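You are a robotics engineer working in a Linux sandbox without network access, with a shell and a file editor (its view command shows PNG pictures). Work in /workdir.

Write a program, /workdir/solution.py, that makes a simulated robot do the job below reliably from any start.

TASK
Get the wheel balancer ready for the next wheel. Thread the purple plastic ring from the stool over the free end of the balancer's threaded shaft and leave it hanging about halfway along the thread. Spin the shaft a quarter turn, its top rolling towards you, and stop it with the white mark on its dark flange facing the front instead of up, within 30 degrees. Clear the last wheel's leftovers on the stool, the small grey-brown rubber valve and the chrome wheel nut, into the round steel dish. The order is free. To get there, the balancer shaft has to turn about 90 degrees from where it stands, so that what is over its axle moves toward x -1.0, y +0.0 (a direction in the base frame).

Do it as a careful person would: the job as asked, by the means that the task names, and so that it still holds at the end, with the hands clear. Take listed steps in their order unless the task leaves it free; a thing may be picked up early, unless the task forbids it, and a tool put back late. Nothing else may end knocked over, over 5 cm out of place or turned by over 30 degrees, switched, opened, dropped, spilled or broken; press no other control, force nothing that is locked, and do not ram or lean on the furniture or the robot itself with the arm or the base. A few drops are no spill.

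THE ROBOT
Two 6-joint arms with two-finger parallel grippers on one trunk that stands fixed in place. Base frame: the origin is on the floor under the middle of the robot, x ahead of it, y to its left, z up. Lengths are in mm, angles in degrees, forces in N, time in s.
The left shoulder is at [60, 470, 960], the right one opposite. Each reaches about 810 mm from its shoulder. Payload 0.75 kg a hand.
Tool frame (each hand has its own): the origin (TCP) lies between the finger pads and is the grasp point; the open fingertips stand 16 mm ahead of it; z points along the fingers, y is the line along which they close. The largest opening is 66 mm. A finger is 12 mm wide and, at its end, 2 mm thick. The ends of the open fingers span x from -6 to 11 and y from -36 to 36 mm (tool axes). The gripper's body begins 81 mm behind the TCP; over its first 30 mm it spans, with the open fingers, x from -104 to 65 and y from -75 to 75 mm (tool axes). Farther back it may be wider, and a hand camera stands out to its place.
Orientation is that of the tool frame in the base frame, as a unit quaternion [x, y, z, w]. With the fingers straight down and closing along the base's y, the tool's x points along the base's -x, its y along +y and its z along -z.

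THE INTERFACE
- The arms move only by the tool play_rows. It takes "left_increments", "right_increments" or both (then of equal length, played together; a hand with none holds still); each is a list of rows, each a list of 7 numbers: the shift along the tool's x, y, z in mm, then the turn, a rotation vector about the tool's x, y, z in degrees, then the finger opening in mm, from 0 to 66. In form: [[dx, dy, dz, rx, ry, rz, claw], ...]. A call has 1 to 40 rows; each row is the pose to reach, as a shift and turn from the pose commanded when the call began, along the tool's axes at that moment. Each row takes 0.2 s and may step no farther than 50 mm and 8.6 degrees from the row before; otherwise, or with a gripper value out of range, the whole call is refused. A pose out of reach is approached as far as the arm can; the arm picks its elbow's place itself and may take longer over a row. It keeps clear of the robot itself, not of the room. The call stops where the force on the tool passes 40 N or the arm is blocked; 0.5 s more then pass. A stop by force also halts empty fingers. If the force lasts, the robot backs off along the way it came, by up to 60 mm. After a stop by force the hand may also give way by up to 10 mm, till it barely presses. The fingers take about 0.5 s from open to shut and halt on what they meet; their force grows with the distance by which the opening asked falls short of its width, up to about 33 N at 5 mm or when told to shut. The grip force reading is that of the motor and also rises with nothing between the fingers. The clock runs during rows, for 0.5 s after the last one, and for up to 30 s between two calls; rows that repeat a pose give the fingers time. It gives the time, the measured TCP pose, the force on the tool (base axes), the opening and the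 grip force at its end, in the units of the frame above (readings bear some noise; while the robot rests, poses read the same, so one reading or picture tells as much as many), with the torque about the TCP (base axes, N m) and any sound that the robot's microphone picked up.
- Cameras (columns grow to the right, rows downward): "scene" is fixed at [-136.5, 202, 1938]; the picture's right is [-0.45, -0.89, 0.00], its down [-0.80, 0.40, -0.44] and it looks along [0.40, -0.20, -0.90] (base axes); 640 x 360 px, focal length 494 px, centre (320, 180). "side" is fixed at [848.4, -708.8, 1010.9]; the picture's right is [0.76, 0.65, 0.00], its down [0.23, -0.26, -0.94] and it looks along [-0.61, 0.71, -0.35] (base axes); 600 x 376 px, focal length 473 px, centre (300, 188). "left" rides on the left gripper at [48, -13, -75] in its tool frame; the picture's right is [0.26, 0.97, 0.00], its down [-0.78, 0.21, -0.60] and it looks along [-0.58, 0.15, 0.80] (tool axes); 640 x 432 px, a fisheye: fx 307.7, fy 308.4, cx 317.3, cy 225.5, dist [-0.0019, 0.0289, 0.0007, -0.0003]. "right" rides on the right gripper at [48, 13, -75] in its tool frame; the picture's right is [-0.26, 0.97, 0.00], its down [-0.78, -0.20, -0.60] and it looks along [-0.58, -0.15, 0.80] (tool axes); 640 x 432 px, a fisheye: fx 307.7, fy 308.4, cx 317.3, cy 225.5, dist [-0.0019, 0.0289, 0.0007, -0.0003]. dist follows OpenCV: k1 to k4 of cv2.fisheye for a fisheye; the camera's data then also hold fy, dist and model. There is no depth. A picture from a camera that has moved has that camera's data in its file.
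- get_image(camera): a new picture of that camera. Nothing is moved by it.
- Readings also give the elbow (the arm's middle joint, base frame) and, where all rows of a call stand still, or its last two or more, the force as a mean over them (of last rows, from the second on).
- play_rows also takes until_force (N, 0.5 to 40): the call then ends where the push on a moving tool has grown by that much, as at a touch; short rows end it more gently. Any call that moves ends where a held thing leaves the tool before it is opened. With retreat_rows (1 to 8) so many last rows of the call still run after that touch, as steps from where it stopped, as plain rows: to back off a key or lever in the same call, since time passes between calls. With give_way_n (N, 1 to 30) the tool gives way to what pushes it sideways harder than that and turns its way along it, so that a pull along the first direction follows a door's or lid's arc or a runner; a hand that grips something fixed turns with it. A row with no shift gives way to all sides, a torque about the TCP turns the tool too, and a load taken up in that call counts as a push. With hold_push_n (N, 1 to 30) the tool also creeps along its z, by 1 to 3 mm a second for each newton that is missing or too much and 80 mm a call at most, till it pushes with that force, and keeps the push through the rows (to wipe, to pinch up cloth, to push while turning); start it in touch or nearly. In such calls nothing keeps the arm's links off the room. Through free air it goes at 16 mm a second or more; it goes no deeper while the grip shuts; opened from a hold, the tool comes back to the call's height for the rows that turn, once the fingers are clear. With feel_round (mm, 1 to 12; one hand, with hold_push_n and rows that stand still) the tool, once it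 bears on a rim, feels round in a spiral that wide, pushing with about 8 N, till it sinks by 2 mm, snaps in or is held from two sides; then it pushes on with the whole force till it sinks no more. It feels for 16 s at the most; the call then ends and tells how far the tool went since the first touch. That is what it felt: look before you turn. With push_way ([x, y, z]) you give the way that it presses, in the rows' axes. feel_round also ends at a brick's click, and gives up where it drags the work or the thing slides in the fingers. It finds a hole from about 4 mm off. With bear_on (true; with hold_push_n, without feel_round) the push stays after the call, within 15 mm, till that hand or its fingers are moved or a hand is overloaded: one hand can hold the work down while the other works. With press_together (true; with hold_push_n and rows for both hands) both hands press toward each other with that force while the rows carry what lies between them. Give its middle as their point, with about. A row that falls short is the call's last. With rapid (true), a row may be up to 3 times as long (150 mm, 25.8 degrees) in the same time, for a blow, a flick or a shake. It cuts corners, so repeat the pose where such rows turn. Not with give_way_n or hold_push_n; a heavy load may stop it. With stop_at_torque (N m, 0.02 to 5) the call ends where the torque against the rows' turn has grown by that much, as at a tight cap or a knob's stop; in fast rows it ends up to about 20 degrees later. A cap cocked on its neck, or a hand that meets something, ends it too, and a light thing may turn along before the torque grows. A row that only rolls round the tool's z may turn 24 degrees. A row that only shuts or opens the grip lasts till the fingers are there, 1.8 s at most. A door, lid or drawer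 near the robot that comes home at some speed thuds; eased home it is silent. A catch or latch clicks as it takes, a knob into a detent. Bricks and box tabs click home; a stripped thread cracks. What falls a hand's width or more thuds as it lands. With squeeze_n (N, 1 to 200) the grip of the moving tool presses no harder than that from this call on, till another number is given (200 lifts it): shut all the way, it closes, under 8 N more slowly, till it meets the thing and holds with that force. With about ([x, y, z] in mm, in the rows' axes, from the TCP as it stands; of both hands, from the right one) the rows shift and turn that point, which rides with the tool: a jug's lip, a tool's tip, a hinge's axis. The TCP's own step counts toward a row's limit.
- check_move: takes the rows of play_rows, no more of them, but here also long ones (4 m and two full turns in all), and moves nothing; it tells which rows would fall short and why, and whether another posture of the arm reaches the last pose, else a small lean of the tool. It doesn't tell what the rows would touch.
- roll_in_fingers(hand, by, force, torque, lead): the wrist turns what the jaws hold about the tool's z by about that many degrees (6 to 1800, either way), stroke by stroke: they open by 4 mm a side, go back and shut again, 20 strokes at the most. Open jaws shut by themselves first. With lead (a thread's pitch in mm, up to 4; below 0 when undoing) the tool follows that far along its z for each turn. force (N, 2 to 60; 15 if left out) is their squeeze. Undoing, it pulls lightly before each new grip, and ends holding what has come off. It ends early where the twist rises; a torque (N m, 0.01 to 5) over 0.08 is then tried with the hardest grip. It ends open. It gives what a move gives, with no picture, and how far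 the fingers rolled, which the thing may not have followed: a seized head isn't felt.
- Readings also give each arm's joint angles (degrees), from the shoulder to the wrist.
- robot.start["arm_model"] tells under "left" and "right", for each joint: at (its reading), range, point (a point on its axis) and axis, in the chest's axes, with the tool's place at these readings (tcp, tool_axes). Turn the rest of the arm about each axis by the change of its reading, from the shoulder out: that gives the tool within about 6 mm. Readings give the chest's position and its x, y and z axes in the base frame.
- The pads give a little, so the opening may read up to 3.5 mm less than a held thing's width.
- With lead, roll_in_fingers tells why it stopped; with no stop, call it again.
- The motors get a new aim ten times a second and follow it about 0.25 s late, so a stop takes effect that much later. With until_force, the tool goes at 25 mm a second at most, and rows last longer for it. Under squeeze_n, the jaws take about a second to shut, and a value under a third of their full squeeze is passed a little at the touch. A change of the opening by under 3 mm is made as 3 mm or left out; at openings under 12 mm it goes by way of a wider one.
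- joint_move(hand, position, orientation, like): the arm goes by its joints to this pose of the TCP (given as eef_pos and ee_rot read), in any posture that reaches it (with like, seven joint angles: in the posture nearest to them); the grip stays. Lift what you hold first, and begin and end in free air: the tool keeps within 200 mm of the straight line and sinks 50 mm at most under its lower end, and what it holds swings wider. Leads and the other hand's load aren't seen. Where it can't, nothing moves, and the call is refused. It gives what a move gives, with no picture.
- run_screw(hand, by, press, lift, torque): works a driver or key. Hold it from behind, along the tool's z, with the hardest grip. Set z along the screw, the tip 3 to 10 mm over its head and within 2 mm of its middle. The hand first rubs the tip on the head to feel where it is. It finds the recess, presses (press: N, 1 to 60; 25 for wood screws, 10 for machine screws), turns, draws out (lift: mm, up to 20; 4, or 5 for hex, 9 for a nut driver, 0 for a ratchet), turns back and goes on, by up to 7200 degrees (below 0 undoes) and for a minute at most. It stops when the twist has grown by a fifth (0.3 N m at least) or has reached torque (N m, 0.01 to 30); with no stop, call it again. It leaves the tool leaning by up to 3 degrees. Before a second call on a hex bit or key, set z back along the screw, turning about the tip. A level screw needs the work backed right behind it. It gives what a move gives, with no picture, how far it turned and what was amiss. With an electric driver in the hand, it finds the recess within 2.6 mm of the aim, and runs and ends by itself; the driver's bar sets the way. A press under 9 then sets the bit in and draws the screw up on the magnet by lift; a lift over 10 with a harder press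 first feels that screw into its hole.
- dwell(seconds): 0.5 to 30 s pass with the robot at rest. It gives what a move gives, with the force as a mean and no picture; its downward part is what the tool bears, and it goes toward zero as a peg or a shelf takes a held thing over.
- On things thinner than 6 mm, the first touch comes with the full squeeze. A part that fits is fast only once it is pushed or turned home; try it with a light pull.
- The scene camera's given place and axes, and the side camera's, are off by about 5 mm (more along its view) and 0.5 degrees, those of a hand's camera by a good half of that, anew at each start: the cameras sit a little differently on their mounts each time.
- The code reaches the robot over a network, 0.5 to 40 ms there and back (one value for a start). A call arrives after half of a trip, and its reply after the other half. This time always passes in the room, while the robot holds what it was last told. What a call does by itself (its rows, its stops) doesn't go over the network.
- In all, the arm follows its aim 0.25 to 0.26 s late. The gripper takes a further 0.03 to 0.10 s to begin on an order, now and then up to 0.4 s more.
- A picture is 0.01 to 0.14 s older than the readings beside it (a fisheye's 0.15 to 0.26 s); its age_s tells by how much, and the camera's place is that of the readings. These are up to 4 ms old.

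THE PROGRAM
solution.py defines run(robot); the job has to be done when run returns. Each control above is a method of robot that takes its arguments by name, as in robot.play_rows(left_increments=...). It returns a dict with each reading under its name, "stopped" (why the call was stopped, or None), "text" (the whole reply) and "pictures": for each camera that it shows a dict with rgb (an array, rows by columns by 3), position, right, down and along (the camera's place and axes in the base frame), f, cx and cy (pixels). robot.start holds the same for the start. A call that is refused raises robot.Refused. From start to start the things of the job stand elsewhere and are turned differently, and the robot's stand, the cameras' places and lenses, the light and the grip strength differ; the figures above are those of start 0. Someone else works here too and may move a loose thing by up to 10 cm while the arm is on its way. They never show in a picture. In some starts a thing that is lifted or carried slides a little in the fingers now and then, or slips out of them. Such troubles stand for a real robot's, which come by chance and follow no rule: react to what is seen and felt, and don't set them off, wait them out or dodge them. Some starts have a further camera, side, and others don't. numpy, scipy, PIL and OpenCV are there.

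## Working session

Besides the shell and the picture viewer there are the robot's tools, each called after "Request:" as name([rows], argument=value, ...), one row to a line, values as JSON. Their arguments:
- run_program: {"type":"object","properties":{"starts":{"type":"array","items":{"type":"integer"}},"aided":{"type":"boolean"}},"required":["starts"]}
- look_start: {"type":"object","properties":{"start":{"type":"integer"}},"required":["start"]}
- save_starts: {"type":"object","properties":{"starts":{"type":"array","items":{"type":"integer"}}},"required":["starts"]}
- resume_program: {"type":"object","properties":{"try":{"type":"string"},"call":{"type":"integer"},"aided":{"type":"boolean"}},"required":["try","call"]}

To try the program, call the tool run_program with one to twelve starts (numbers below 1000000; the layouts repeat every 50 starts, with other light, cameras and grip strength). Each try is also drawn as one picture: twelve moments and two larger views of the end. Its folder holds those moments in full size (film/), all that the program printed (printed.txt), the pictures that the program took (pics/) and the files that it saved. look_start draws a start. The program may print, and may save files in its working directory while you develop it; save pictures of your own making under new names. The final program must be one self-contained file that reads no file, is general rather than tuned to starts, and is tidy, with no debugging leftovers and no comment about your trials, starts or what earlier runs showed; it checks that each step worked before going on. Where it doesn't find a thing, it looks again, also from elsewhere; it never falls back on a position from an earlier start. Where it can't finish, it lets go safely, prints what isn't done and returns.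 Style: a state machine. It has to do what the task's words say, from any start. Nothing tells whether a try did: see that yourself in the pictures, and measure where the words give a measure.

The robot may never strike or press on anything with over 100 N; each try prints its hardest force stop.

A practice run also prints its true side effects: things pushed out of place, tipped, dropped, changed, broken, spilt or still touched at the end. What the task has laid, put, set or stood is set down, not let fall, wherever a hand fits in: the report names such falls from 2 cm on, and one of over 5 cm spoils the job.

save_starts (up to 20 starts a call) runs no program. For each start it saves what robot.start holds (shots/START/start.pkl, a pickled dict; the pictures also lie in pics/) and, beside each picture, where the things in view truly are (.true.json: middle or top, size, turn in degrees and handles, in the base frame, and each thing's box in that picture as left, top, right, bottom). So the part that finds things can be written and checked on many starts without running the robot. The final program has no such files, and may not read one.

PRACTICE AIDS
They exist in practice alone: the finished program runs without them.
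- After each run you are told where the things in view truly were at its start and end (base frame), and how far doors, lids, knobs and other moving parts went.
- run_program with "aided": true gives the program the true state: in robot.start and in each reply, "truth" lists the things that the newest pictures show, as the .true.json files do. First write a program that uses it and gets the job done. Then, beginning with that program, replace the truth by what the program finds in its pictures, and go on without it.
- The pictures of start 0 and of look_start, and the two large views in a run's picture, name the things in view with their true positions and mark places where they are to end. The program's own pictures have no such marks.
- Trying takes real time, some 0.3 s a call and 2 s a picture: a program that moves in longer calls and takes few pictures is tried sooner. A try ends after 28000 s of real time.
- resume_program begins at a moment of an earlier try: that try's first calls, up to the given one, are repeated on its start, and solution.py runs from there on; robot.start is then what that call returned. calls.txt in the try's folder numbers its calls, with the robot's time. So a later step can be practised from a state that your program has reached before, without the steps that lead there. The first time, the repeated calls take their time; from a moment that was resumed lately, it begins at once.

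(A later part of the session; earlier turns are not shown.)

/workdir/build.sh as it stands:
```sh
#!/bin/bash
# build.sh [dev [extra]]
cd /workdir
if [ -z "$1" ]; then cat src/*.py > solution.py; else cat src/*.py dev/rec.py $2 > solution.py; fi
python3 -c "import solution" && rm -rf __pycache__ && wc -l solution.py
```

```bash
cd /workdir && cat src/g_job.py
```

```text
# ---------------------------------------------------------------- the job

class State(enum.Enum):
    CHOOSE = "choose"
    LOCATE_SHAFT = "locate_shaft"
    GAUGE_SHAFT = "gauge_shaft"
    TURN_SHAFT = "turn_shaft"
    SURVEY_STOOL = "survey_stool"
    PICK = "pick"
    SET_DOWN = "set_down"
    OFFER_RING = "offer_ring"
    TAKE_RING = "take_ring"
    LINE_UP = "line_up"
    THREAD_RING = "thread_ring"
    SLIDE_RING = "slide_ring"
    RECOVER = "recover"
    FINISH = "finish"
    DONE = "done"


MARK = "mark"
GOALS = {MARK: "the white mark is not turned to the front",
         RING: "the ring does not hang halfway along the thread",
         VALVE: "the valve is not in the dish",
         NUT: "the wheel nut is not in the dish"}
ROUNDS_PER_GOAL, ROUNDS_PER_SEARCH = 18, 4
MARK_GOAL, MARK_TOLERANCE, RING_TOLERANCE = 90.0, 14.0, 28.0
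FLANGE_SQUEEZE = 15.0
FIRM_RING_WIDTH = RING_HEIGHT - 1.8  # A ring that sinks deeper into the pads is apt to roll over in them.
TRAVEL_HEIGHT = {"left": 850.0, "right": 805.0}
PARKING = {"left": np.array([310.0, 200.0, 960.0]), "right": np.array([380.0, -390.0, 960.0])}


class Job:
    """The state machine. Each state is a method that does one step, checks it and names the next state."""

    def __init__(self, robot):
        self.link = Link(robot)
        self.left, self.right = Arm(self.link, "left"), Arm(self.link, "right")
        self.room = Room()
        self.goal, self.met, self.rounds = None, set(), dict.fromkeys(GOALS, 0)
        self.gauged = self.surveyed = False  # Whether what was seen of the shaft, and of the stool, still holds.
        self.surveys = 0
        self.mark = None  # Degrees from straight up toward the robot.
        self.offered = None  # The ring that the right hand holds out, and the left hand's axes for taking it.
        self.entry = None  # The left hand's pose with the ring on the shaft's very end.
        self.ring_along = None  # From the thread's middle, if the ring hangs on it.

    def run(self):
        state = State.CHOOSE
        while state is not State.DONE:
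            try:
                state = getattr(self, state.value)()
            except (Setback, ValueError) as setback:
                print(f"Setback in {state.name}: {setback}")
                state = {State.RECOVER: State.CHOOSE, State.FINISH: State.DONE}.get(state, State.RECOVER)
        for goal, shortfall in GOALS.items():
            if goal not in self.met:
                print(f"Not done: {shortfall}.")

    # ------------------------------------------------------------ steering

    def choose(self):
        pending = [goal for goal in GOALS if goal not in self.met and self.rounds[goal] < ROUNDS_PER_GOAL]
        if not pending:
            return State.FINISH
        self.goal = pending[0]
        self.rounds[self.goal] += 1
        if self.right.load is not None or (self.left.load is not None and self.goal is not RING):
            return State.RECOVER
        if self.left.load is not None:
            return State.LINE_UP
        if self.goal in (MARK, RING) and not self.gauged:
            return State.LOCATE_SHAFT if self.room.shaft is None else State.GAUGE_SHAFT
        if self.goal is MARK:
            return State.TURN_SHAFT
        if self.goal is RING and self.ring_along is not None:
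            return State.SLIDE_RING
        return State.PICK if self.surveyed and self.goal in self.room.on_seat else State.SURVEY_STOOL

    def recover(self):
        """Get both hands clear. The left keeps a well-held ring for another go; other loads go back on the seat."""
        left, right = self.left, self.right
        self.surveyed = False
        self.surveys += 1
        if left.load is None:
            self.park(left)
        else:
            too_near = left.position[1] - self.room.shaft.at(-THREAD_LENGTH / 2 - 60)[1]
            left.move(left.position - max(too_near, 0) * LEFT, pace=8)
        if right.load is not None:
            self.put_back(right)
        self.park(right)
        if left.load is not None and (self.goal is not RING or not self.left_has_ring()):
            if self.left_has_ring() or self.ring_in_pinch(left) is not None:
                self.put_back(left)
            self.park(left)
        return State.CHOOSE

    def finish(self):
        if self.left.load is not None or self.right.load is not None:
            self.goal = None
            self.recover()
        self.park(self.left)
        self.park(self.right)
        return State.DONE

    def put_back(self, arm):
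        room, opening = self.room, arm.opening + 20
        options = carrying_axes(arm, room.stool, arm.load.rest_axes)
        position, axes = plan_set_down(room, arm, room.seat_spots(), options, opening)
        arm.move(at_height(arm.position, max(arm.position[2], position[2] + DISH_HEIGHT + 14)))
        arm.follow(arm.route(position + (DISH_HEIGHT + 14) * UP, axes))
        arm.move(position, axes, pace=8)
        arm.grip(opening)
        arm.load = None

    def rise(self, arm):
        """Back the empty hand out along its fingers, then take it up to where it can swing freely."""
        height = TRAVEL_HEIGHT[arm.side]
        if arm.claw == 0:
            arm.grip(min(arm.opening + 20, WIDE_OPEN))
        if arm.position[2] < height - 15:
            arm.move(arm.position - 25 * arm.axes[:, 2], hold=0, learn=False)
            arm.move(at_height(arm.position, max(arm.position[2], height)), hold=1)

    def park(self, arm):
        if norm(arm.position - PARKING[arm.side]) > 30:
            self.rise(arm)
            arm.swing(PARKING[arm.side], DOWN)

    # ------------------------------------------------------------ the shaft

    def locate_shaft(self):
        arm = self.left
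        arm.look()
        places = np.array([(295.0, 165, 960), (335, 235, 960), (275, 95, 960)])
        for view in arm.views((place, turn(-20 * LEFT) @ DOWN) for place in places):
            rough = spot_shaft(view)
            shaft = None if rough is None else find_shaft(view, rough)
            if shaft is not None:
                break
        else:
            raise Setback("the shaft is not in sight")
        middle, axes = at_height(shaft.middle, SHAFT_HEIGHT), turn(180 * UP) @ DOWN
        lengthwise = [middle[1]]
        arm.swing(middle + 120 * UP, axes)
        for height in (100, 60):
            arm.move(middle + height * UP, axes)
            shaft = find_shaft(arm.look(), middle)
            if shaft is None:
                raise Setback("the thread is not where it was seen")
            lengthwise.append(shaft.middle[1])
            middle = shaft.at(np.median(lengthwise) - shaft.middle[1])
        self.room.shaft = Shaft(middle, LEFT, shaft.score)
        arm.move(middle + 120 * UP, axes)
        return State.GAUGE_SHAFT

    def see_shaft(self, view):
        """The thread and the flange, or None for each that is not seen."""
        shaft = find_shaft(view, self.room.shaft.middle)
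        return shaft, None if shaft is None else find_flange(view, shaft)

    def gauge_shaft(self):
        """Read the mark's angle, and the ring's place if it hangs on the thread."""
        arm, known = self.left, self.room.shaft
        self.mark = self.ring_along = None
        self.met -= {MARK, RING}
        arm.grip(WIDE_OPEN)
        eyes = known.at(90) + 260 * round_shaft([47, 30, 60, 10])
        for view in arm.views(arm.viewpoint(eye, known.at(110), LEFT, 15) for eye in eyes):
            shaft, flange = self.see_shaft(view)
            if flange is not None:
                self.mark = flange.mark if self.mark is None else self.mark
                self.ring_along = find_hanging_ring(view, shaft) if self.ring_along is None else self.ring_along
            if self.mark is not None and (self.ring_along is not None or self.entry is None):
                break
        if self.ring_along is not None and abs(self.ring_along) < RING_TOLERANCE:
            self.met.add(RING)
        if self.mark is not None and abs(self.mark - MARK_GOAL) < MARK_TOLERANCE:
            self.met.add(MARK)
        if self.mark is None and self.goal is MARK:
            self.rounds[MARK] += ROUNDS_PER_SEARCH
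            raise Setback("the white mark is not in sight")
        self.gauged = True
        return State.CHOOSE

    def turn_shaft(self):
        """Pinch the flange lightly near its rim and draw it round along an arc over the top."""
        arm, stroke = self.left, np.clip(MARK_GOAL - self.mark, -88, 88)
        self.gauged = False
        hub = self.room.shaft.at((THREAD_LENGTH + FLANGE_WIDTH) / 2) - DOWN @ PAD
        start = (FLANGE_RADIUS - 9) * round_shaft(-stroke / 2)
        arc = (FLANGE_RADIUS - 9) * round_shaft(stroke * (arm.eased(abs(stroke) / 4) - 0.5))
        arm.swing(hub + [-10, -50, 165], DOWN)
        arm.move(hub + [-10, -50, 135], DOWN)
        shaft, flange = self.see_shaft(arm.look())
        if flange is None:
            raise Setback("the flange is not where it was seen")
        hub[1] = arm.position[1] + (shaft.at(flange.along) - arm.position) @ shaft.axis
        axes = frame(across(-UP, shaft.axis), shaft.axis)
        arm.move(at_height(hub + start, hub[2] + 125), axes, hold=0, learn=False)
        arm.settle(hub + start, axes, tolerance=3, pace=12)
        arm.grip(0, FLANGE_SQUEEZE)
        if not FLANGE_WIDTH - 6 < arm.opening < FLANGE_WIDTH + 12:
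            raise Setback("the fingers do not have the flange")
        hub[1] = arm.position[1]
        arm.follow([(hub + point, axes) for point in arc], learn=False)
        arm.grip(WIDE_OPEN)
        arm.move(arm.position + 90 * UP)
        return State.GAUGE_SHAFT

    # ------------------------------------------------------------ the stool

    def survey_stool(self):
        """Find the seat, the dish and the loose things, from another side each time."""
        arm, room = self.right, self.room
        sides = np.array([(-120, 0, 440), (-60, -110, 360), (-130, 70, 360), (-40, 0, 320)])
        self.rise(arm)
        arm.grip(WIDE_OPEN)
        seat = spot_stool(arm.look()) if room.stool is None else room.stool
        if seat is None:
            seat = np.array([430.0, -260.0, STOOL_HEIGHT])
        for _ in range(len(sides) + 1):
            order = np.roll(sides, -self.surveys, axis=0)
            view = next(arm.views(arm.viewpoint(seat + side, seat, LEFT, 22) for side in order), None)
            stool = None if view is None else find_stool(view)
            if stool is not None and norm(stool - seat) > 70:
                seat = stool
                continue
            dish = None if stool is None else find_dish(view, stool)
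            if dish is not None:
                self.note_seat(view, stool, dish)
                if self.goal in self.met or self.goal in room.on_seat:
                    self.surveyed = True
                    return State.CHOOSE
            self.surveys += 1
        self.rounds[self.goal] += ROUNDS_PER_SEARCH
        raise Setback(f"the {self.goal.name} is not in sight")

    def note_seat(self, view, stool, dish):
        """A part that was let go in the dish counts as cleared while it is not seen on the seat."""
        room = self.room
        if room.dish is not None:
            room.shift(dish - room.dish)
        room.stool, room.dish = stool, dish
        sightings = {kind: self.sight(view, kind, stool, STOOL_RADIUS + 10) for kind in (RING, VALVE, NUT)}
        room.on_seat = {kind: sighting for kind, sighting in sightings.items() if sighting is not None}
        self.met = (self.met | set(room.in_dish)) - set(room.on_seat)

    def sight(self, view, kind, centre, reach):
        """A thing on the seat within reach of a point, or None."""
        def allowed(points):
            return self.room.on_bare_seat(points) & (np.linalg.norm((points - centre)[..., :2], axis=-1) < reach)

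        if kind is RING:
            ring = find_ring(view, UP, 6, centre + RING_HEIGHT / 2 * UP)
            if ring is None or abs(ring.centre[2] - centre[2]) > 0.15 * norm(ring.centre - view.position):
                return None
            sighting = Sighting(ring.centre - RING_HEIGHT / 2 * UP, ring.quality)
            if norm(ring.centre - view.position) > 200:
                sighting.centre = view.on_plane(view.project(sighting.centre), centre[2])
            return sighting if allowed(sighting.centre) else None
        if kind is VALVE:
            valve = find_valve(view, centre, reach, allowed)
            return valve if valve.score > 0.25 else None
        standing = find_standing_nut(view, centre, reach, allowed)
        if standing.score > 0.6:
            return standing
        lying = find_lying_nut(view, centre, reach, allowed)
        return lying if lying.score > 0.05 else None

    def update_dish(self, view, expected=None):
        dish = find_dish(view, self.room.stool, expected)
        if dish is not None:
            self.room.shift(dish - self.room.dish, dish_only=True)
        return dish is not None

    def look_closer(self, drift, around):
        """Find the thing anew, and the things around it. A shift within `drift` is the arm's and applies to all."""
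        room, kind, view = self.room, self.goal, self.right.look()
        expected = room.on_seat[kind].centre
        sighting = self.sight(view, kind, expected, 75)
        if sighting is None:
            raise Setback(f"the {kind.name} is no longer where it was seen")
        moved = sighting.centre - expected
        room.shift(moved if norm(moved) < drift else moved * UP)
        room.on_seat[kind] = sighting
        if around:
            self.update_dish(view)
            for other, known in room.on_seat.items():
                if other is not kind and norm(known.centre - sighting.centre) < 110:
                    room.on_seat[other] = self.sight(view, other, known.centre, 50) or known

    def pick(self):
        """Close in on the thing, looking again at each stage; grip it, lift it and check that it came along."""
        arm, room, kind = self.right, self.room, self.goal
        far, near = 80.0, kind.height + 14 - kind.tip_height
        self.surveyed = False
        position, axes = plan_grasp(room, arm, kind)
        self.rise(arm)
        arm.grip(kind.opening)
        arm.swing(at_height(position - far * axes[:, 2], TRAVEL_HEIGHT[arm.side]), axes)
        stand_off, drift = far, 65.0
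        for look in range(1, 9):
            arm.follow(arm.route(position - stand_off * axes[:, 2], axes))
            self.look_closer(drift, around=stand_off == far)
            drift = 20.0
            present, (position, axes) = axes, plan_grasp(room, arm, kind, axes, 0.08 * look * look)
            aside, twist = norm(across(position - arm.position, axes[:, 2])), angle_between(axes, present)
            if stand_off == near and aside < 5 and twist < 8:
                break
            if stand_off == near and (aside > 20 or twist > 25):
                arm.move(arm.position - (far - near) * present[:, 2])
            stand_off = near if aside < 20 and twist < 25 else far
        else:
            raise Setback(f"the hand does not get over the {kind.name}")
        arm.settle(position, axes, tolerance=2.5, pace=6)
        arm.grip(0)
        arm.load = Load((kind.outline(room.on_seat.pop(kind)) - position) @ axes, axes)
        self.check_part()
        arm.move(at_height(arm.position, position[2] + DISH_HEIGHT + 16), pace=12)
        self.check_part()
        return State.OFFER_RING if kind is RING else State.SET_DOWN

    def check_part(self):
        if self.right.opening < self.goal.least_width:
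            self.right.load = None
            raise Setback(f"the {self.goal.name} is not between the fingers")

    def set_down(self):
        """Carry the part low over the rim, lower it to the dish's floor and let go."""
        arm, room, kind = self.right, self.room, self.goal
        opening = arm.opening + 12
        position, axes = plan_set_down(room, arm, room.dish_spots(), carrying_axes(arm, room.dish, arm.axes), opening)
        for _ in range(4):
            arm.follow(arm.route(position + (DISH_HEIGHT - DISH_FLOOR + 14) * UP, axes))
            self.check_part()
            if not self.update_dish(arm.look(), room.dish):
                raise Setback("the dish is no longer where it was seen")
            position, axes = plan_set_down(room, arm, room.dish_spots(), [axes], opening)
            if norm(across(position - arm.position, UP)) < 15:
                break
        else:
            raise Setback("the hand does not get over the dish")
        arm.move(at_height(position, arm.position[2]), axes, hold=0, learn=False)
        arm.settle(position, axes, tolerance=3, pace=8)
        self.check_part()
        arm.grip(opening)
        centre, arm.load = position + axes @ arm.load.outline.mean(axis=0), None
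        axis = unit(across(axes[:, 0], UP)) if kind is VALVE else None
        room.in_dish[kind] = Sighting(at_height(centre, room.dish[2] + DISH_FLOOR), 1.0, axis)
        arm.move(arm.position + 75 * UP, pace=12)
        return State.SURVEY_STOOL

    # ------------------------------------------------------------ the ring

    def ring_in_pinch(self, arm):
        """The ring that a hand holds by its wall, in the tool frame; or None. The hand's load is set to match."""
        view = arm.look()
        ring = find_ring(view, -view.tool_axes[:, 2], 25, view.from_tool(RING_IN_PINCH), least_quality=0.25)
        if ring is None or norm(ring.centre - view.tool) > 50:
            arm.load = None
            return None
        ring = Ring(view.to_tool(ring.centre), ring.normal @ view.tool_axes, ring.quality)
        arm.load = Load(ring.outline(), DOWN @ frame(-ring.normal, LEFT).T)
        return ring

    def ring_in_right(self):
        ring = self.ring_in_pinch(self.right)
        if ring is None:
            raise Setback("the ring is not between the fingers")
        return ring

    def left_has_ring(self):
        """Whether the left hand's opening is that of the ring held by its faces."""
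        return abs(self.left.opening - RING_HEIGHT) < 4

    def offer_ring(self):
        """The right hand holds the ring out over the seat and the left hand comes up to it."""
        left, right = self.left, self.right
        giving, (position, axes) = plan_hand_over(self.room, left, right, self.ring_in_right())
        right.follow(right.route(*giving))
        held = self.ring_in_right()
        self.offered = Ring(right.position + right.axes @ held.centre, right.axes @ held.normal, held.quality), axes
        left.grip(50)
        left.swing(position - 80 * axes[:, 2], axes)
        return State.TAKE_RING

    def take_ring(self):
        """The left hand takes the ring by its faces, which leaves its bore free; it grips anew till it is firm."""
        left, right, (ring, axes) = self.left, self.right, self.offered
        stand_off, holds = 60.0, [RING_IN_GRIP + [shift, 0, 0] for shift in (0, 3, -3, 1)]
        for look in range(16):
            left.move(ring.centre - axes @ holds[0] - stand_off * axes[:, 2], axes, pace=12)
            view, expected = left.look(), ring.centre
            ring = find_ring(view, ring.normal, 15, expected)
            if ring is None or norm(ring.centre - expected) > 25 + stand_off:
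                self.ring_in_right()
                raise Setback("the left hand does not see the ring")
            miss = view.to_tool(ring.centre) - holds[0]
            if stand_off > 0:
                axes = frame(across(axes[:, 2], ring.normal), -ring.normal)
            elif np.all(np.abs(miss) < np.array([3, 5, 2]) * (1 + look / 15)):
                left.grip(0)
                holds.pop(0)
                if self.left_has_ring() and (left.opening > FIRM_RING_WIDTH or not holds):
                    break
                left.grip(50)
                holds = holds or [RING_IN_GRIP]
            stand_off = 26.0 if stand_off > 26 or norm(miss[:2]) > 12 else 0.0
        else:
            raise Setback("the left hand does not get hold of the ring")
        right.grip(RING.opening)
        left.load, right.load = Load(Ring(RING_IN_GRIP, -LEFT, 1.0).outline(), turn(-50 * AHEAD) @ DOWN), None
        right.move(right.position - 60 * right.axes[:, 2])
        return State.LINE_UP

    def line_up(self):
        """The left hand brings the ring in front of the shaft's end while the right camera looks through it."""
        left, right, end = self.left, self.right, self.room.shaft.at(-THREAD_LENGTH / 2)
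        stages = [np.array(offset) for offset in ((0, -40, 100), (0, -34, 60), (0, -26, 0), (0, -14, 0))]
        axes = plan_threading(left, end)
        self.gauged = False
        left.follow(left.route(end + stages[0] - axes @ RING_IN_GRIP, axes))
        right.grip(WIDE_OPEN)
        eyes = end + [(-50, -220, 48), (-20, -240, 60), (-70, -200, 60)]
        for view in right.views(right.viewpoint(eye, end, -AHEAD, 18) for eye in eyes):
            seen_end = find_shaft_end(view, end)
            if seen_end is not None:
                break
        else:
            raise Setback("the shaft's end is not in sight")
        target = seen_end - 2.5 * across(axes[:, 2], LEFT)
        for look in range(10):
            ring = find_ring(view, -axes[:, 1], 15, target + stages[0])
            if ring is None or not self.left_has_ring():
                raise Setback("the ring is not seen in the left hand")
            entry = left.position + left.axes @ RING_IN_GRIP + target - ring.centre
            aside = norm(across(target + stages[0] - ring.centre, LEFT))
            if len(stages) == 1 and aside < 2.5:
                break
            if len(stages) > 2 or (len(stages) == 2 and aside < 10):
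                stages.pop(0)
            if look == 0:
                axes = plan_threading(left, entry)
            left.move(entry + stages[0] - axes @ RING_IN_GRIP, axes, pace=12)
            view = right.look()
        else:
            raise Setback("the ring does not line up with the shaft")
        if norm(across(entry - end, LEFT)) > 45:
            raise Setback("the two cameras disagree on where the shaft's end is")
        self.entry = entry - axes @ RING_IN_GRIP, axes
        return State.THREAD_RING

    def thread_ring(self):
        """Ease the ring over the end, carry it to the thread's middle, lower it and let go."""
        arm, (entry, axes) = self.left, self.entry
        arm.move(entry + 25 * LEFT, axes, pace=6)
        if (arm.position - entry) @ LEFT < 14 or not self.left_has_ring():
            raise Setback("the ring does not go over the shaft's end")
        middle = entry + THREAD_LENGTH / 2 * LEFT
        try:
            arm.move(middle, axes, pace=10)
            arm.move(middle - 5 * UP, axes)
        finally:
            arm.load = None
        arm.grip(36)
        arm.move(arm.position - 90 * axes[:, 2])
        return State.GAUGE_SHAFT

    def slide_ring(self):
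        """Straddle the thread beyond the ring with open fingers and push the ring to the middle."""
        arm, shaft, side = self.left, self.room.shaft, np.sign(self.ring_along)
        self.gauged = False
        start = shaft.at(min(self.ring_along + side * 32, THREAD_LENGTH / 2 - 18)) + 4 * UP
        goal = shaft.at(side * 8) + 4 * UP
        axes = np.array([turn(-lean * AHEAD) @ turn(90 * UP) @ DOWN for lean in (0, 10, 20, 30)])
        lifts = np.tile([0 * UP, 110 * UP, goal - start], (len(axes), 1, 1))
        _, axes = best_pose(arm, np.tile(start, (len(axes), 1)), axes, -np.arange(len(axes)), lifts)
        self.park(self.right)
        arm.grip(56)
        arm.swing(start + 110 * UP, axes)
        arm.move(start + 55 * UP, axes)
        arm.settle(start, axes, tolerance=3, pace=10)
        arm.move(goal, axes, pace=8)
        arm.move(goal + side * 25 * LEFT, axes, hold=0, learn=False)
        arm.move(arm.position + 110 * UP)
        return State.GAUGE_SHAFT


def run(robot):
    Job(robot).run()
```

```bash
cd /workdir && cat dev/x_ring.py dev/rec.py && ./build.sh dev dev/x_ring.py
```

```text
def PREPARE(job):
    job.rounds[VALVE]=job.rounds[NUT]=job.rounds[MARK]=99
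    k=int(job.link.robot.start['left_eef_pos'][0]*10)%4; done=[]
    offer,take,line=job.offer_ring,job.take_ring,job.line_up
    def offer_ring():
        if k==0 and not done:
            done.append(1); print('drop after lift'); job.right.grip(26); job.right.load=None; raise Setback('dropped')
        return offer()
    def take_ring():
        if k==1 and not done:
            done.append(1); print('drop at offer'); job.right.grip(26); job.right.load=None; raise Setback('dropped')
        if k==2 and not done:
            done.append(1); print('right puts back'); raise Setback('give up')
        return take()
    def line_up():
        if k==3 and not done:
            done.append(1); print('left puts back'); job.goal=MARK; job.recover(); return State.CHOOSE
        return line()
    job.offer_ring,job.take_ring,job.line_up=offer_ring,take_ring,line_up


# ---- development recorder
import pickle as _pickle, sys as _sys, time as _time
np.set_printoptions(precision=1, suppress=True, linewidth=170)
_NAMES={'ring':'purple hub ring','wheel nut':'chrome wheel nut','valve':'perished snap-in valve'}
def _say(*a):
    open('log.txt','a').write(' '.join(str(x) for x in a)+'\n')
def _where():
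    f=_sys._getframe(1); o=''
    while f:
        if f.f_code.co_name in [s.value for s in State] and isinstance(f.f_locals.get('self'),Job):
            g=f.f_locals['self'].goal; return f"{f.f_code.co_name} {getattr(g,'name',g)} {f.f_locals.get('stand_off',f.f_locals.get('gap',''))}"
        f=f.f_back
    return o
class Rec:
    def __init__(s, robot):
        s._r = robot; s.start = robot.start; s.Refused = robot.Refused; s.log = []; s.last = robot.start; s.truth = {}; s.n=0
        s.note(robot.start)
    def note(s, r):
        for t in r.get('truth') or []: s.truth[t['name']] = t
    def get_image(s, camera):
        r = s._r.get_image(camera=camera); s.note(r); s.n+=1
        s.log.append(dict(tag=_where(), cam=camera, truth=dict(s.truth), seen=[t['name'] for t in r.get('truth') or []], mount=_job.right.mount.shift if camera=='right' else _job.left.mount.shift,
                          r={k: v for k, v in s.last.items() if k not in ('pictures', 'truth', 'text', 'arm_model')}))
        _pickle.dump(s.log, open('meta.pkl', 'wb'))
        _say(s.n,'LOOK',camera,_where(),{k[-4:]:(t['centre'],t.get('tilt')) for k,t in s.truth.items() if k in _NAMES.values() and k in s.log[-1]['seen'] and _NAMES.get(getattr(_job.goal,'name',0))==k})
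        return r
    def __getattr__(s, n):
        def f(**k):
            s.n+=1; s.last = getattr(s._r, n)(**k); s.note(s.last)
            if s.last['stopped']: _say(s.n,'STOP', s.last['t'], s.last['stopped'])
            t=[l for l in s.last['text'].split('\n') if 'sound' in l or 'hear' in l]
            if t: _say(s.n,t)
            return s.last
        return f
_play=Arm.play; _moves=[]
def _logged(s,aims,*a,**k):
    j0=s.joints; _play(s,aims,*a,**k)
    _moves.append(dict(side=s.side,j0=j0,aims=[s.inverse(*a,s.joints)[0] for a in aims[-1:]],j=s.joints,claw=s.claw,F=s.reading('wrist_force')))
    _pickle.dump(_moves,open('moves.pkl','wb'))
Arm.play=_logged
_follow=Arm.follow
def _f(s,poses,*a,**k):
    _follow(s,poses,*a,**k); _say(s.link.robot.n,' ',s.side[0],'at',s.position,'err',s.position-poses[-1][0],'F',s.reading('wrist_force').round(),'w',s.opening,'j',s.joints.round())
Arm.follow=_f
_grip=Arm.grip
def _g(s,o,*a,**k):
    _grip(s,o,*a,**k); _say(s.link.robot.n,' ',s.side[0],'grip',o,'->',s.opening,s.reading('finger_force'),'F',s.reading('wrist_force').round())
Arm.grip=_g
def _wrap(n):
    f=globals()[n]
    def g(*a,**k):
        t=_time.process_time(); r=f(*a,**k); x=''
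        if n=='find_ring' and r: x=f'tool {a[0].to_tool(r.centre)} n {r.normal@a[0].tool_axes*57}'
        if n.startswith('plan_') and isinstance(r,tuple) and isinstance(r[0],np.ndarray): _say('     ',n,r[0],'y',r[1][:,1]*57,'z',r[1][:,2]*57,f'{_time.process_time()-t:.1f}s'); return r
        _say('     ',n,str(r).replace('array','').replace('np.float64','').replace('\n','')[:230],x,f'{_time.process_time()-t:.1f}s'); return r
    globals()[n]=g
for _n in list(globals()):
    if _n.startswith(('find_','plan_')): _wrap(_n)
def run(robot):
    global _job
    _job=Job(Rec(robot))
    if 'PREPARE' in globals(): PREPARE(_job)
    _job.run(); _say('mounts',_job.left.mount.shift,_job.right.mount.shift)
1705 solution.py
```

Request:
run_program(starts=[5,8], aided=true)

```text
start 5: the program ran to its end; ended at 116 s after 89 calls; force stops 0; side effects: hub ring purple on the floor; picture: runs/023_start5/film.png
truly, at the start (base frame, mm): purple hub ring middle [380.0, -179.0, 640.0], turned -120.0 degrees; balancer shaft thread top [470.0, 140.0, 718.0], turned 0.0 degrees; balancer shaft middle [470.0, 284.0, 700.0], turned to 0.0 degrees (shut 0.0, open 360.0); perished snap-in valve middle [413.0, -368.0, 644.0], turned 5.0 degrees; top dish top [527.0, -198.0, 649.0], turned -96.0 degrees; chrome wheel nut middle [501.0, -339.0, 650.0], turned 157.0 degrees; steel parts dish middle [527.0, -198.0, 660.0], turned -96.0 degrees; workshop stool middle [450.0, -250.0, 318.0], turned -90.0 degrees; balancer hood middle [766.0, 251.0, 844.0], turned to 72.0 degrees (shut 0.0, open 72.0)
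truly, at the end (base frame, mm): purple hub ring middle [248.0, -102.0, 27.0], turned 54.0 degrees; balancer shaft thread top [470.0, 140.0, 718.0], turned 0.0 degrees; balancer shaft middle [470.0, 284.0, 700.0], turned to 0.0 degrees (shut 0.0, open 360.0); perished snap-in valve middle [413.0, -368.0, 644.0], turned 5.0 degrees; top dish top [527.0, -198.0, 649.0], turned -96.0 degrees; chrome wheel nut middle [501.0, -339.0, 650.0], turned 158.0 degrees; steel parts dish middle [527.0, -198.0, 660.0], turned -96.0 degrees; workshop stool middle [450.0, -250.0, 318.0], turned -90.0 degrees
truly, parts that move: balancer shaft turns from 0 (shut) to 360 (open) degrees: 0 at the start, 0 to 0 on the way, 0 at the end; balancer hood turns from 0 (shut) to 72 (open) degrees: 72 at the start, 72 to 72 on the way, 72 at the end; distance gauge arm slides from 0 (shut) to 190 (open) mm: -0 at the start, -0 to -0 on the way, -0 at the end
drop at offer
Setback in TAKE_RING: dropped
Setback in SURVEY_STOOL: the ring is not in sight
Setback in SURVEY_STOOL: the ring is not in sight
Setback in SURVEY_STOOL: the ring is not in sight
Not done: the white mark is not turned to the front.
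Not done: the ring does not hang halfway along the thread.
Not done: the valve is not in the dish.
Not done: the wheel nut is not in the dish.

start 8: the program ran to its end; ended at 109 s after 73 calls; force stops 0; side effects: none; picture: runs/023_start8/film.png
truly, at the start (base frame, mm): purple hub ring middle [330.0, -247.0, 640.0], turned 86.0 degrees; balancer shaft thread top [420.0, 90.0, 718.0], turned 0.0 degrees; balancer shaft middle [420.0, 234.0, 700.0], turned to 0.0 degrees (shut 0.0, open 360.0); perished snap-in valve middle [288.0, -356.0, 644.0], turned -171.0 degrees; top dish top [465.0, -291.0, 649.0], turned -173.0 degrees; chrome wheel nut middle [490.0, -387.0, 650.0], turned -136.0 degrees; steel parts dish middle [465.0, -291.0, 660.0], turned -173.0 degrees; workshop stool middle [400.0, -300.0, 318.0], turned -90.0 degrees; balancer hood middle [716.0, 201.0, 844.0], turned to 72.0 degrees (shut 0.0, open 72.0)
truly, at the end (base frame, mm): purple hub ring middle [424.0, 97.0, 686.0], turned -178.0 degrees; balancer shaft thread top [420.0, 90.0, 718.0], turned 0.0 degrees; balancer shaft middle [420.0, 234.0, 700.0], turned to -0.0 degrees (shut 0.0, open 360.0); perished snap-in valve middle [288.0, -356.0, 644.0], turned -171.0 degrees; top dish top [465.0, -291.0, 649.0], turned -173.0 degrees; chrome wheel nut middle [490.0, -387.0, 650.0], turned -136.0 degrees; steel parts dish middle [465.0, -291.0, 660.0], turned -173.0 degrees; distance gauge arm middle [457.0, 542.0, 802.0], slid to -0.0 (shut 0.0, open 190.0); balancer hood middle [716.0, 201.0, 844.0], turned to 72.0 degrees (shut 0.0, open 72.0); workshop stool middle [400.0, -300.0, 318.0], turned -90.0 degrees
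truly, parts that move: balancer shaft turns from 0 (shut) to 360 (open) degrees: 0 at the start, 0 to 0 on the way, -0 at the end; balancer hood turns from 0 (shut) to 72 (open) degrees: 72 at the start, 72 to 72 on the way, 72 at the end; distance gauge arm slides from 0 (shut) to 190 (open) mm: -0 at the start, -0 to -0 on the way, -0 at the end
left puts back
Setback in LINE_UP: the left hand finds no pose with room for it
Setback in RECOVER: the left hand finds no pose with room for it
Not done: the white mark is not turned to the front.
Not done: the valve is not in the dish.
Not done: the wheel nut is not in the dish.
```

View /workdir/runs/023_start5/film.png

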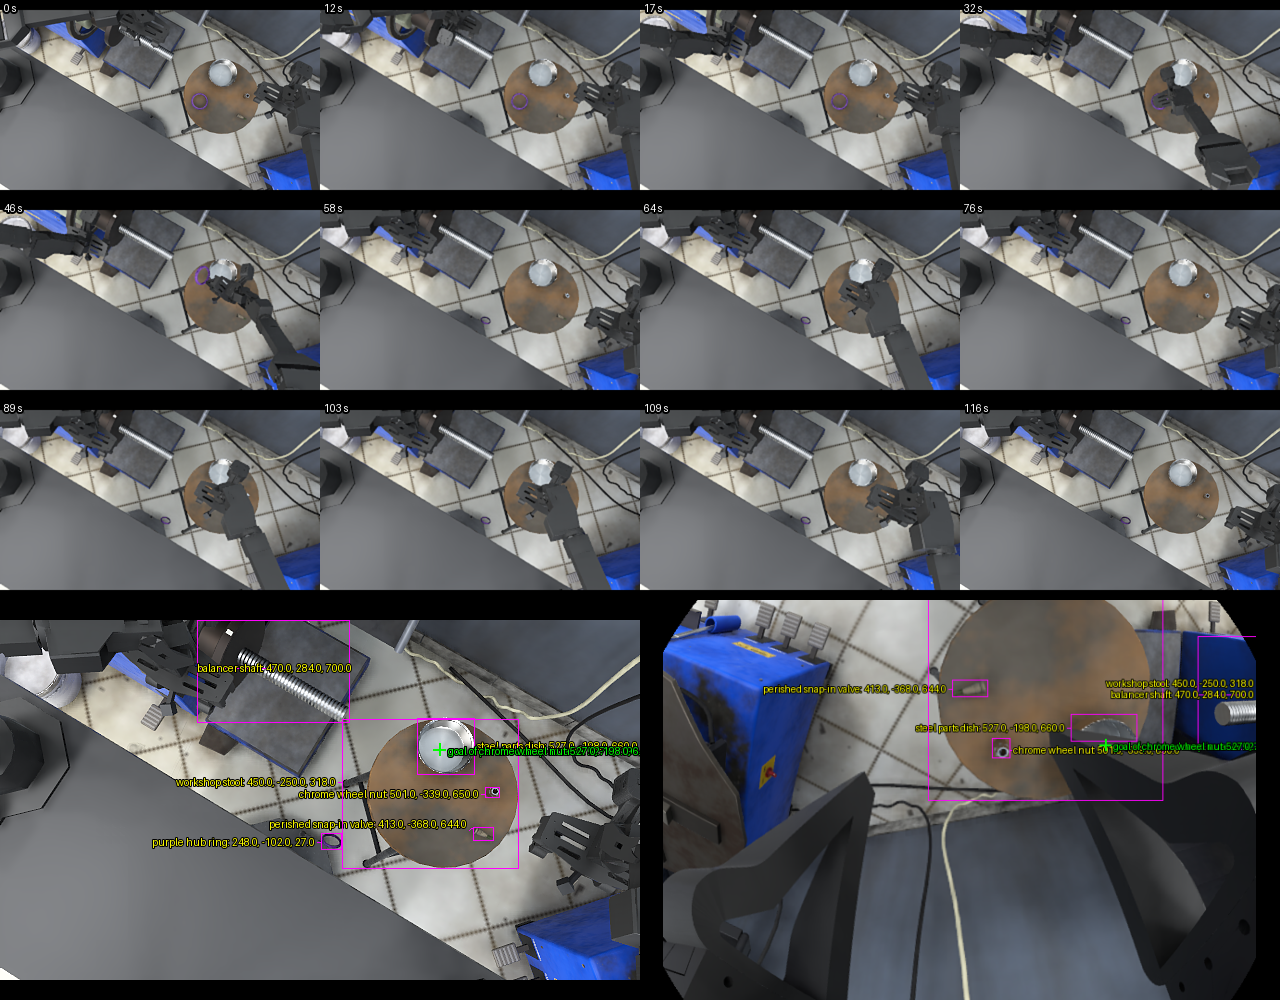

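```bash
cd /workdir && sed -n 1,200p runs/023_start5/log.txt | cut -c1-220 | grep -n -A14 -B14 "plan_hand_over" | head -60; echo; grep -n -A60 "take_ring" runs/023_start8/log.txt | cut -c1-200 | tail -70
```

```text
26-22   r at [ 391.  -207.4  731.7] err [-2.  -0.7 -1.8] F [-9. -9.  7.] w 26.1 j [ 38.  38. 102.  -0.  41.  -7.]
27-23 LOOK right pick ring 80.0 {'ring': ([380.0, -179.0, 640.0], 0)}
28-      find_ring Ring(centre=([ 378.9, -184. ,  641.6]), normal=([ 0., -0.,  1.]), quality=(1.0)) tool [-8.9 25.1 90. ] n [ -0.5  -2.3 -57. ] 0.3s
29-      find_dish None  0.1s
30-      plan_grasp [ 402.8 -205.   655.6] y [-40.3  40.3   0. ] z [  0.   0. -57.] 0.1s
31-24   r at [ 401.8 -205.8  674.2] err [-1.  -0.8 -1.9] F [-9. -6.  9.] w 26.1 j [38. 47. 97. -0. 36. -7.]
32-25 LOOK right pick ring 20.5 {'ring': ([380.0, -179.0, 640.0], 0)}
33-      find_ring Ring(centre=([ 380.5, -182.5,  642. ]), normal=([0., 0., 1.]), quality=(0.9884615384615385)) tool [-1.5 31.5 32.2] n [ -1.3  -0.9 -57. ] 0.3s
34-      plan_grasp [ 404.4 -203.6  656. ] y [-40.3  40.3   0. ] z [  0.   0. -57.] 0.1s
35-26   r at [ 404.9 -204.9  655.3] err [ 0.5 -1.3 -0.7] F [-10.  -6.   8.] w 26.1 j [37. 50. 96.  0. 33. -7.]
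36-27   r grip 0 -> 0.0 29.3 F [-9. -7. 10.]
37-28   r at [ 399.8 -208.8  713.2] err [-5.6 -4.2 -8.8] F [ 10.   8. -11.] w 0.0 j [38. 42. 99. -0. 41. -7.]
38-29 LOOK right offer_ring ring  {'ring': ([381.0, -180.0, 695.0], 5)}
39-      find_ring Ring(centre=([ 382.3, -185.8,  703.9]), normal=([0. , 0.2, 1. ]), quality=(0.8767881137707697)) tool [-3.9 28.7  9.2] n [ -6.3   5.5 -56.4] 0.5s
40:      plan_hand_over ((([ 440.4, -153.9,  788.1]), ([[-1. ,  0. ,  0.1],       [ 0.1,  0.7,  0.7],       [-0.1,  0.7, -0.7]])), (([447.2, -97.7, 827.6]), ([[-1. ,  0. ,  0. ],       [ 0. ,  0.6, -0.8],       [ 0. , -0.8,
41-30   r at [ 438.6 -155.8  783.3] err [-1.8 -1.9 -4.8] F [ 13.   4. -11.] w 0.0 j [ 26.  36. 109.  82.  36. -42.]
42-31 LOOK right offer_ring ring  {'ring': ([444.0, -127.0, 788.0], 43)}
43-      find_ring Ring(centre=([ 439.5, -138.4,  802.2]), normal=([ 0. , -0.5,  0.8]), quality=(0.7277816045992006)) tool [-0.8 25.6 -1. ] n [ -8.3  11.5 -55.2] 0.5s
44-32   l grip 50 -> 49.9 0.0 F [10. -9. -7.]
45-34 ['heard: thud, thud']
46-34   r grip 26 -> 26.1 0.0 F [ 13.   5. -10.]
47-36   r at [ 436.3 -173.5  801.1] err [ 0.8 -0.2  0.2] F [ 11.   6. -10.] w 26.1 j [ 24.  32. 112.  79.  37. -40.]
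48-37   r at [ 435.2 -174.7  804. ] err [-1.1 -1.2 -1. ] F [ 12.   6. -11.] w 26.1 j [ 24.  31. 112.  79.  37. -39.]
49-39   r grip 66.0 -> 66.1 0.1 F [10.  2. -4.]
50-42 LOOK right survey_stool ring  {'ring': ([249.0, -102.0, 27.0], 51)}
51-      find_stool [ 435.6 -249.7  635. ]  0.0s
52-      find_dish [ 516.8 -204.5  635. ]  0.1s
53-      find_ring None  0.0s
54-      find_valve Sighting(centre=([ 396.4, -367.2,  635. ]), score=0.5683144330978394, axis=([-0.1,  1. ,  0. ]))  0.8s

46:35 LOOK left take_ring ring 60.0 {'ring': ([404.0, -164.0, 797.0], 40)}
47-      find_ring Ring(centre=([ 402.2, -154.5,  804.3]), normal=([-0.1, -0.6,  0.8]), quality=(0.8432762842145731)) tool [-0.1 -2.8 83.7] n [  6.7 -56.6  -1. ] 0.5s
48-36   l at [ 405.5 -104.1  843.9] err [ 1.3  0.3 -1.8] F [-15.  18.   4.] w 50.2 j [51. 52. 63. 56. 36.  5.]
49:37 LOOK left take_ring ring 26.0 {'ring': ([404.0, -164.0, 797.0], 40)}
50-      find_ring Ring(centre=([ 403.5, -160.6,  797.3]), normal=([-0.1, -0.6,  0.8]), quality=(0.9115384615384615)) tool [ 2.  -0.4 73.3] n [  0.4 -57.    0.2] 0.4s
51-38   l at [ 405.  -130.1  821.5] err [-0.5  0.7 -1. ] F [-16.  22.   6.] w 50.2 j [52. 59. 53. 52. 36. 11.]
52:39 LOOK left take_ring ring 0.0 {'ring': ([404.0, -164.0, 797.0], 40)}
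53-      find_ring Ring(centre=([ 403. , -161.2,  797.1]), normal=([-0.1, -0.6,  0.8]), quality=(0.8999989042290063)) tool [ 1.8 -1.5 39.5] n [ -0.  -57.   -0.4] 0.4s
54-40   l grip 0 -> 8.0 22.1 F [0. 1. 3.]
55-41   r grip 26.0 -> 25.8 0.2 F [  9.   4. -10.]
56-42   r at [ 406.  -238.1  834.1] err [-0.7  0.1  0.2] F [12.  6. -9.] w 25.8 j [ 17.  22. 119.  62.  44. -31.]
57-43   l at [ 404.8 -130.9  821.3] err [0. 0. 0.] F [-1.  1.  3.] w 8.0 j [52. 59. 53. 52. 37. 11.]
58-45   l at [ 404.8 -130.9  821.2] err [0. 0. 0.] F [1. 1. 4.] w 8.0 j [52. 59. 53. 52. 37. 11.]
59-      plan_threading [[-0.8  0.1  0.6] [ 0.   1.  -0.1] [-0.6 -0.1 -0.8]]  0.0s
60-46   l at [397.1 -56.9 816. ] err [ -3.4   5.3 -14.6] F [ 13. -27.  -8.] w 8.0 j [ 66.  53.  60. -36.  51.  81.]
61-47   r grip 66.0 -> 66.1 0.0 F [ 6.  3. -5.]
62-50 LOOK right line_up ring  {'ring': ([423.0, -61.0, 784.0], 82)}
63-      find_shaft_end [419.5 -37.4 702.5]  0.6s
64-      find_ring Ring(centre=([415.9, -59.4, 787.4]), normal=([ 0. , -1. ,  0.1]), quality=(0.8584264421646709)) tool [-86.3 -15.2  68.2] n [ 21.5  -8.2 -52.2] 0.4s
65-      plan_threading [[-0.8  0.1  0.6] [ 0.   1.  -0.1] [-0.6 -0.1 -0.8]]  0.0s
66-51   l at [397.  -67.2 793.1] err [-2.   1.2  0.1] F [-9. 23.  6.] w 8.0 j [ 66.  56.  57. -37.  50.  84.]
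67-52 LOOK right line_up ring  {'ring': ([422.0, -72.0, 761.0], 81)}
68-      find_ring Ring(centre=([418.1, -70.8, 764.4]), normal=([ 0.1, -1. ,  0.2]), quality=(0.9032139087123929)) tool [-60.7 -18.   70.4] n [ 20.7  -8.3 -52.4] 0.3s
69-53   l at [396.5 -60.4 733.9] err [-0.1 -0.8  0.8] F [ 1. -5.  4.] w 8.0 j [ 66.  62.  59. -42.  43.  91.]
70-54 LOOK right line_up ring  {'ring': ([422.0, -66.0, 703.0], 80)}
71-      find_ring Ring(centre=([422.8, -65.8, 705.8]), normal=([-0. , -1. ,  0.2]), quality=(0.6465383471376825)) tool [-13.  -20.8 105. ] n [ 20.5  -2.8 -53.1] 0.4s
72-55   l at [390.7 -45.2 727.3] err [-1.   1.  -5.4] F [ 10. -23.  -5.] w 8.0 j [ 66.  59.  66. -44.  41.  94.]
73-56 LOOK right line_up ring  {'ring': ([416.0, -50.0, 696.0], 81)}
74-      find_ring Ring(centre=([416.4, -55. , 698.5]), normal=([ 0.1, -1. ,  0.1]), quality=(0.7165994647635514)) tool [-12.1 -13.2 117.3] n [ 23.8 -13.3 -50.1] 0.5s
75-57   l at [391.4 -40.7 731.7] err [-0.7  0.9 -1.4] F [  8. -23.  -6.] w 8.0 j [ 66.  58.  67. -45.  40.  94.]
76-58 LOOK right line_up ring  {'ring': ([417.0, -46.0, 700.0], 81)}
77-      find_ring Ring(centre=([417. , -47.7, 702.6]), normal=([-0. , -1. ,  0.1]), quality=(0.679276575973783)) tool [-19.4 -13.3 121.5] n [ 22.9  -3.6 -52.1] 0.4s
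78-59   l at [391.8  -5.5 732.6] err [-0.4 -0.1 -0.8] F [  8. -20.  -6.] w 8.0 j [ 64.  53.  79. -51.  35. 101.]
79-60   l at [393.   91.8 736.2] err [ 0.8 -2.8  2.8] F [  6. -14.  -6.] w 8.0 j [ 58.  41. 104. -75.  25. 123.]
80-61   l at [390.6  95.9 726.6] err [-1.6  1.3 -1.8] F [0. 1. 5.] w 8.0 j [ 58.  42. 105. -77.  25. 125.]
81-62   l grip 36 -> 36.1 0.1 F [ 0. -2.  4.]
82-63   l at [338.9 105.4 802.5] err [-0.6 -3.   2.9] F [  7. -12. -11.] w 36.1 j [ 64.  27. 115. -66.  29. 118.]
83-64   l grip 66.0 -> 66.1 0.1 F [  7. -10. -12.]
84-67 LOOK left gauge_shaft ring  {'ring': ([424.0, 97.0, 686.0], 90)}
85-      find_shaft Shaft(middle=([409.5,  93.2, 691.9]), axis=([0.1, 1. , 0. ]), score=0.20365330576896667)  0.1s
86-      find_flange Flange(along=133.0, mark=-8.512669136949626)  0.0s
87-      find_hanging_ring 0.4245843108558518  0.0s
88-68   l at [297.3 200.2 848.7] err [0.8 1.1 2.3] F [  8. -11.  -8.] w 66.1 j [ 63.   8. 132. -51.  34. 103.]
89-69   l at [296.7 198.7 853.6] err [-0.6 -1.5  3.6] F [ 4. -9. -6.] w 66.1 j [ 63.   7. 132. -51.  34. 103.]
90-71   r at [ 389.3 -182.   758.2] err [-0.5 -0.2 -1.9] F [  7.   4. -12.] w 66.1 j [ 21.  41. 121. -74. -53.  18.]
91-72   r at [ 389.4 -183.4  804.8] err [ 0.1 -1.4 -0.2] F [  9.   3. -12.] w 66.1 j [ 20.  32. 124. -80. -51.  26.]
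92-mounts [ 0.  -3.5  1. ] [ 4.2  2.1 -2. ]
```

```bash
cd /workdir && ./build.sh dev
```

```text
1686 solution.py
```

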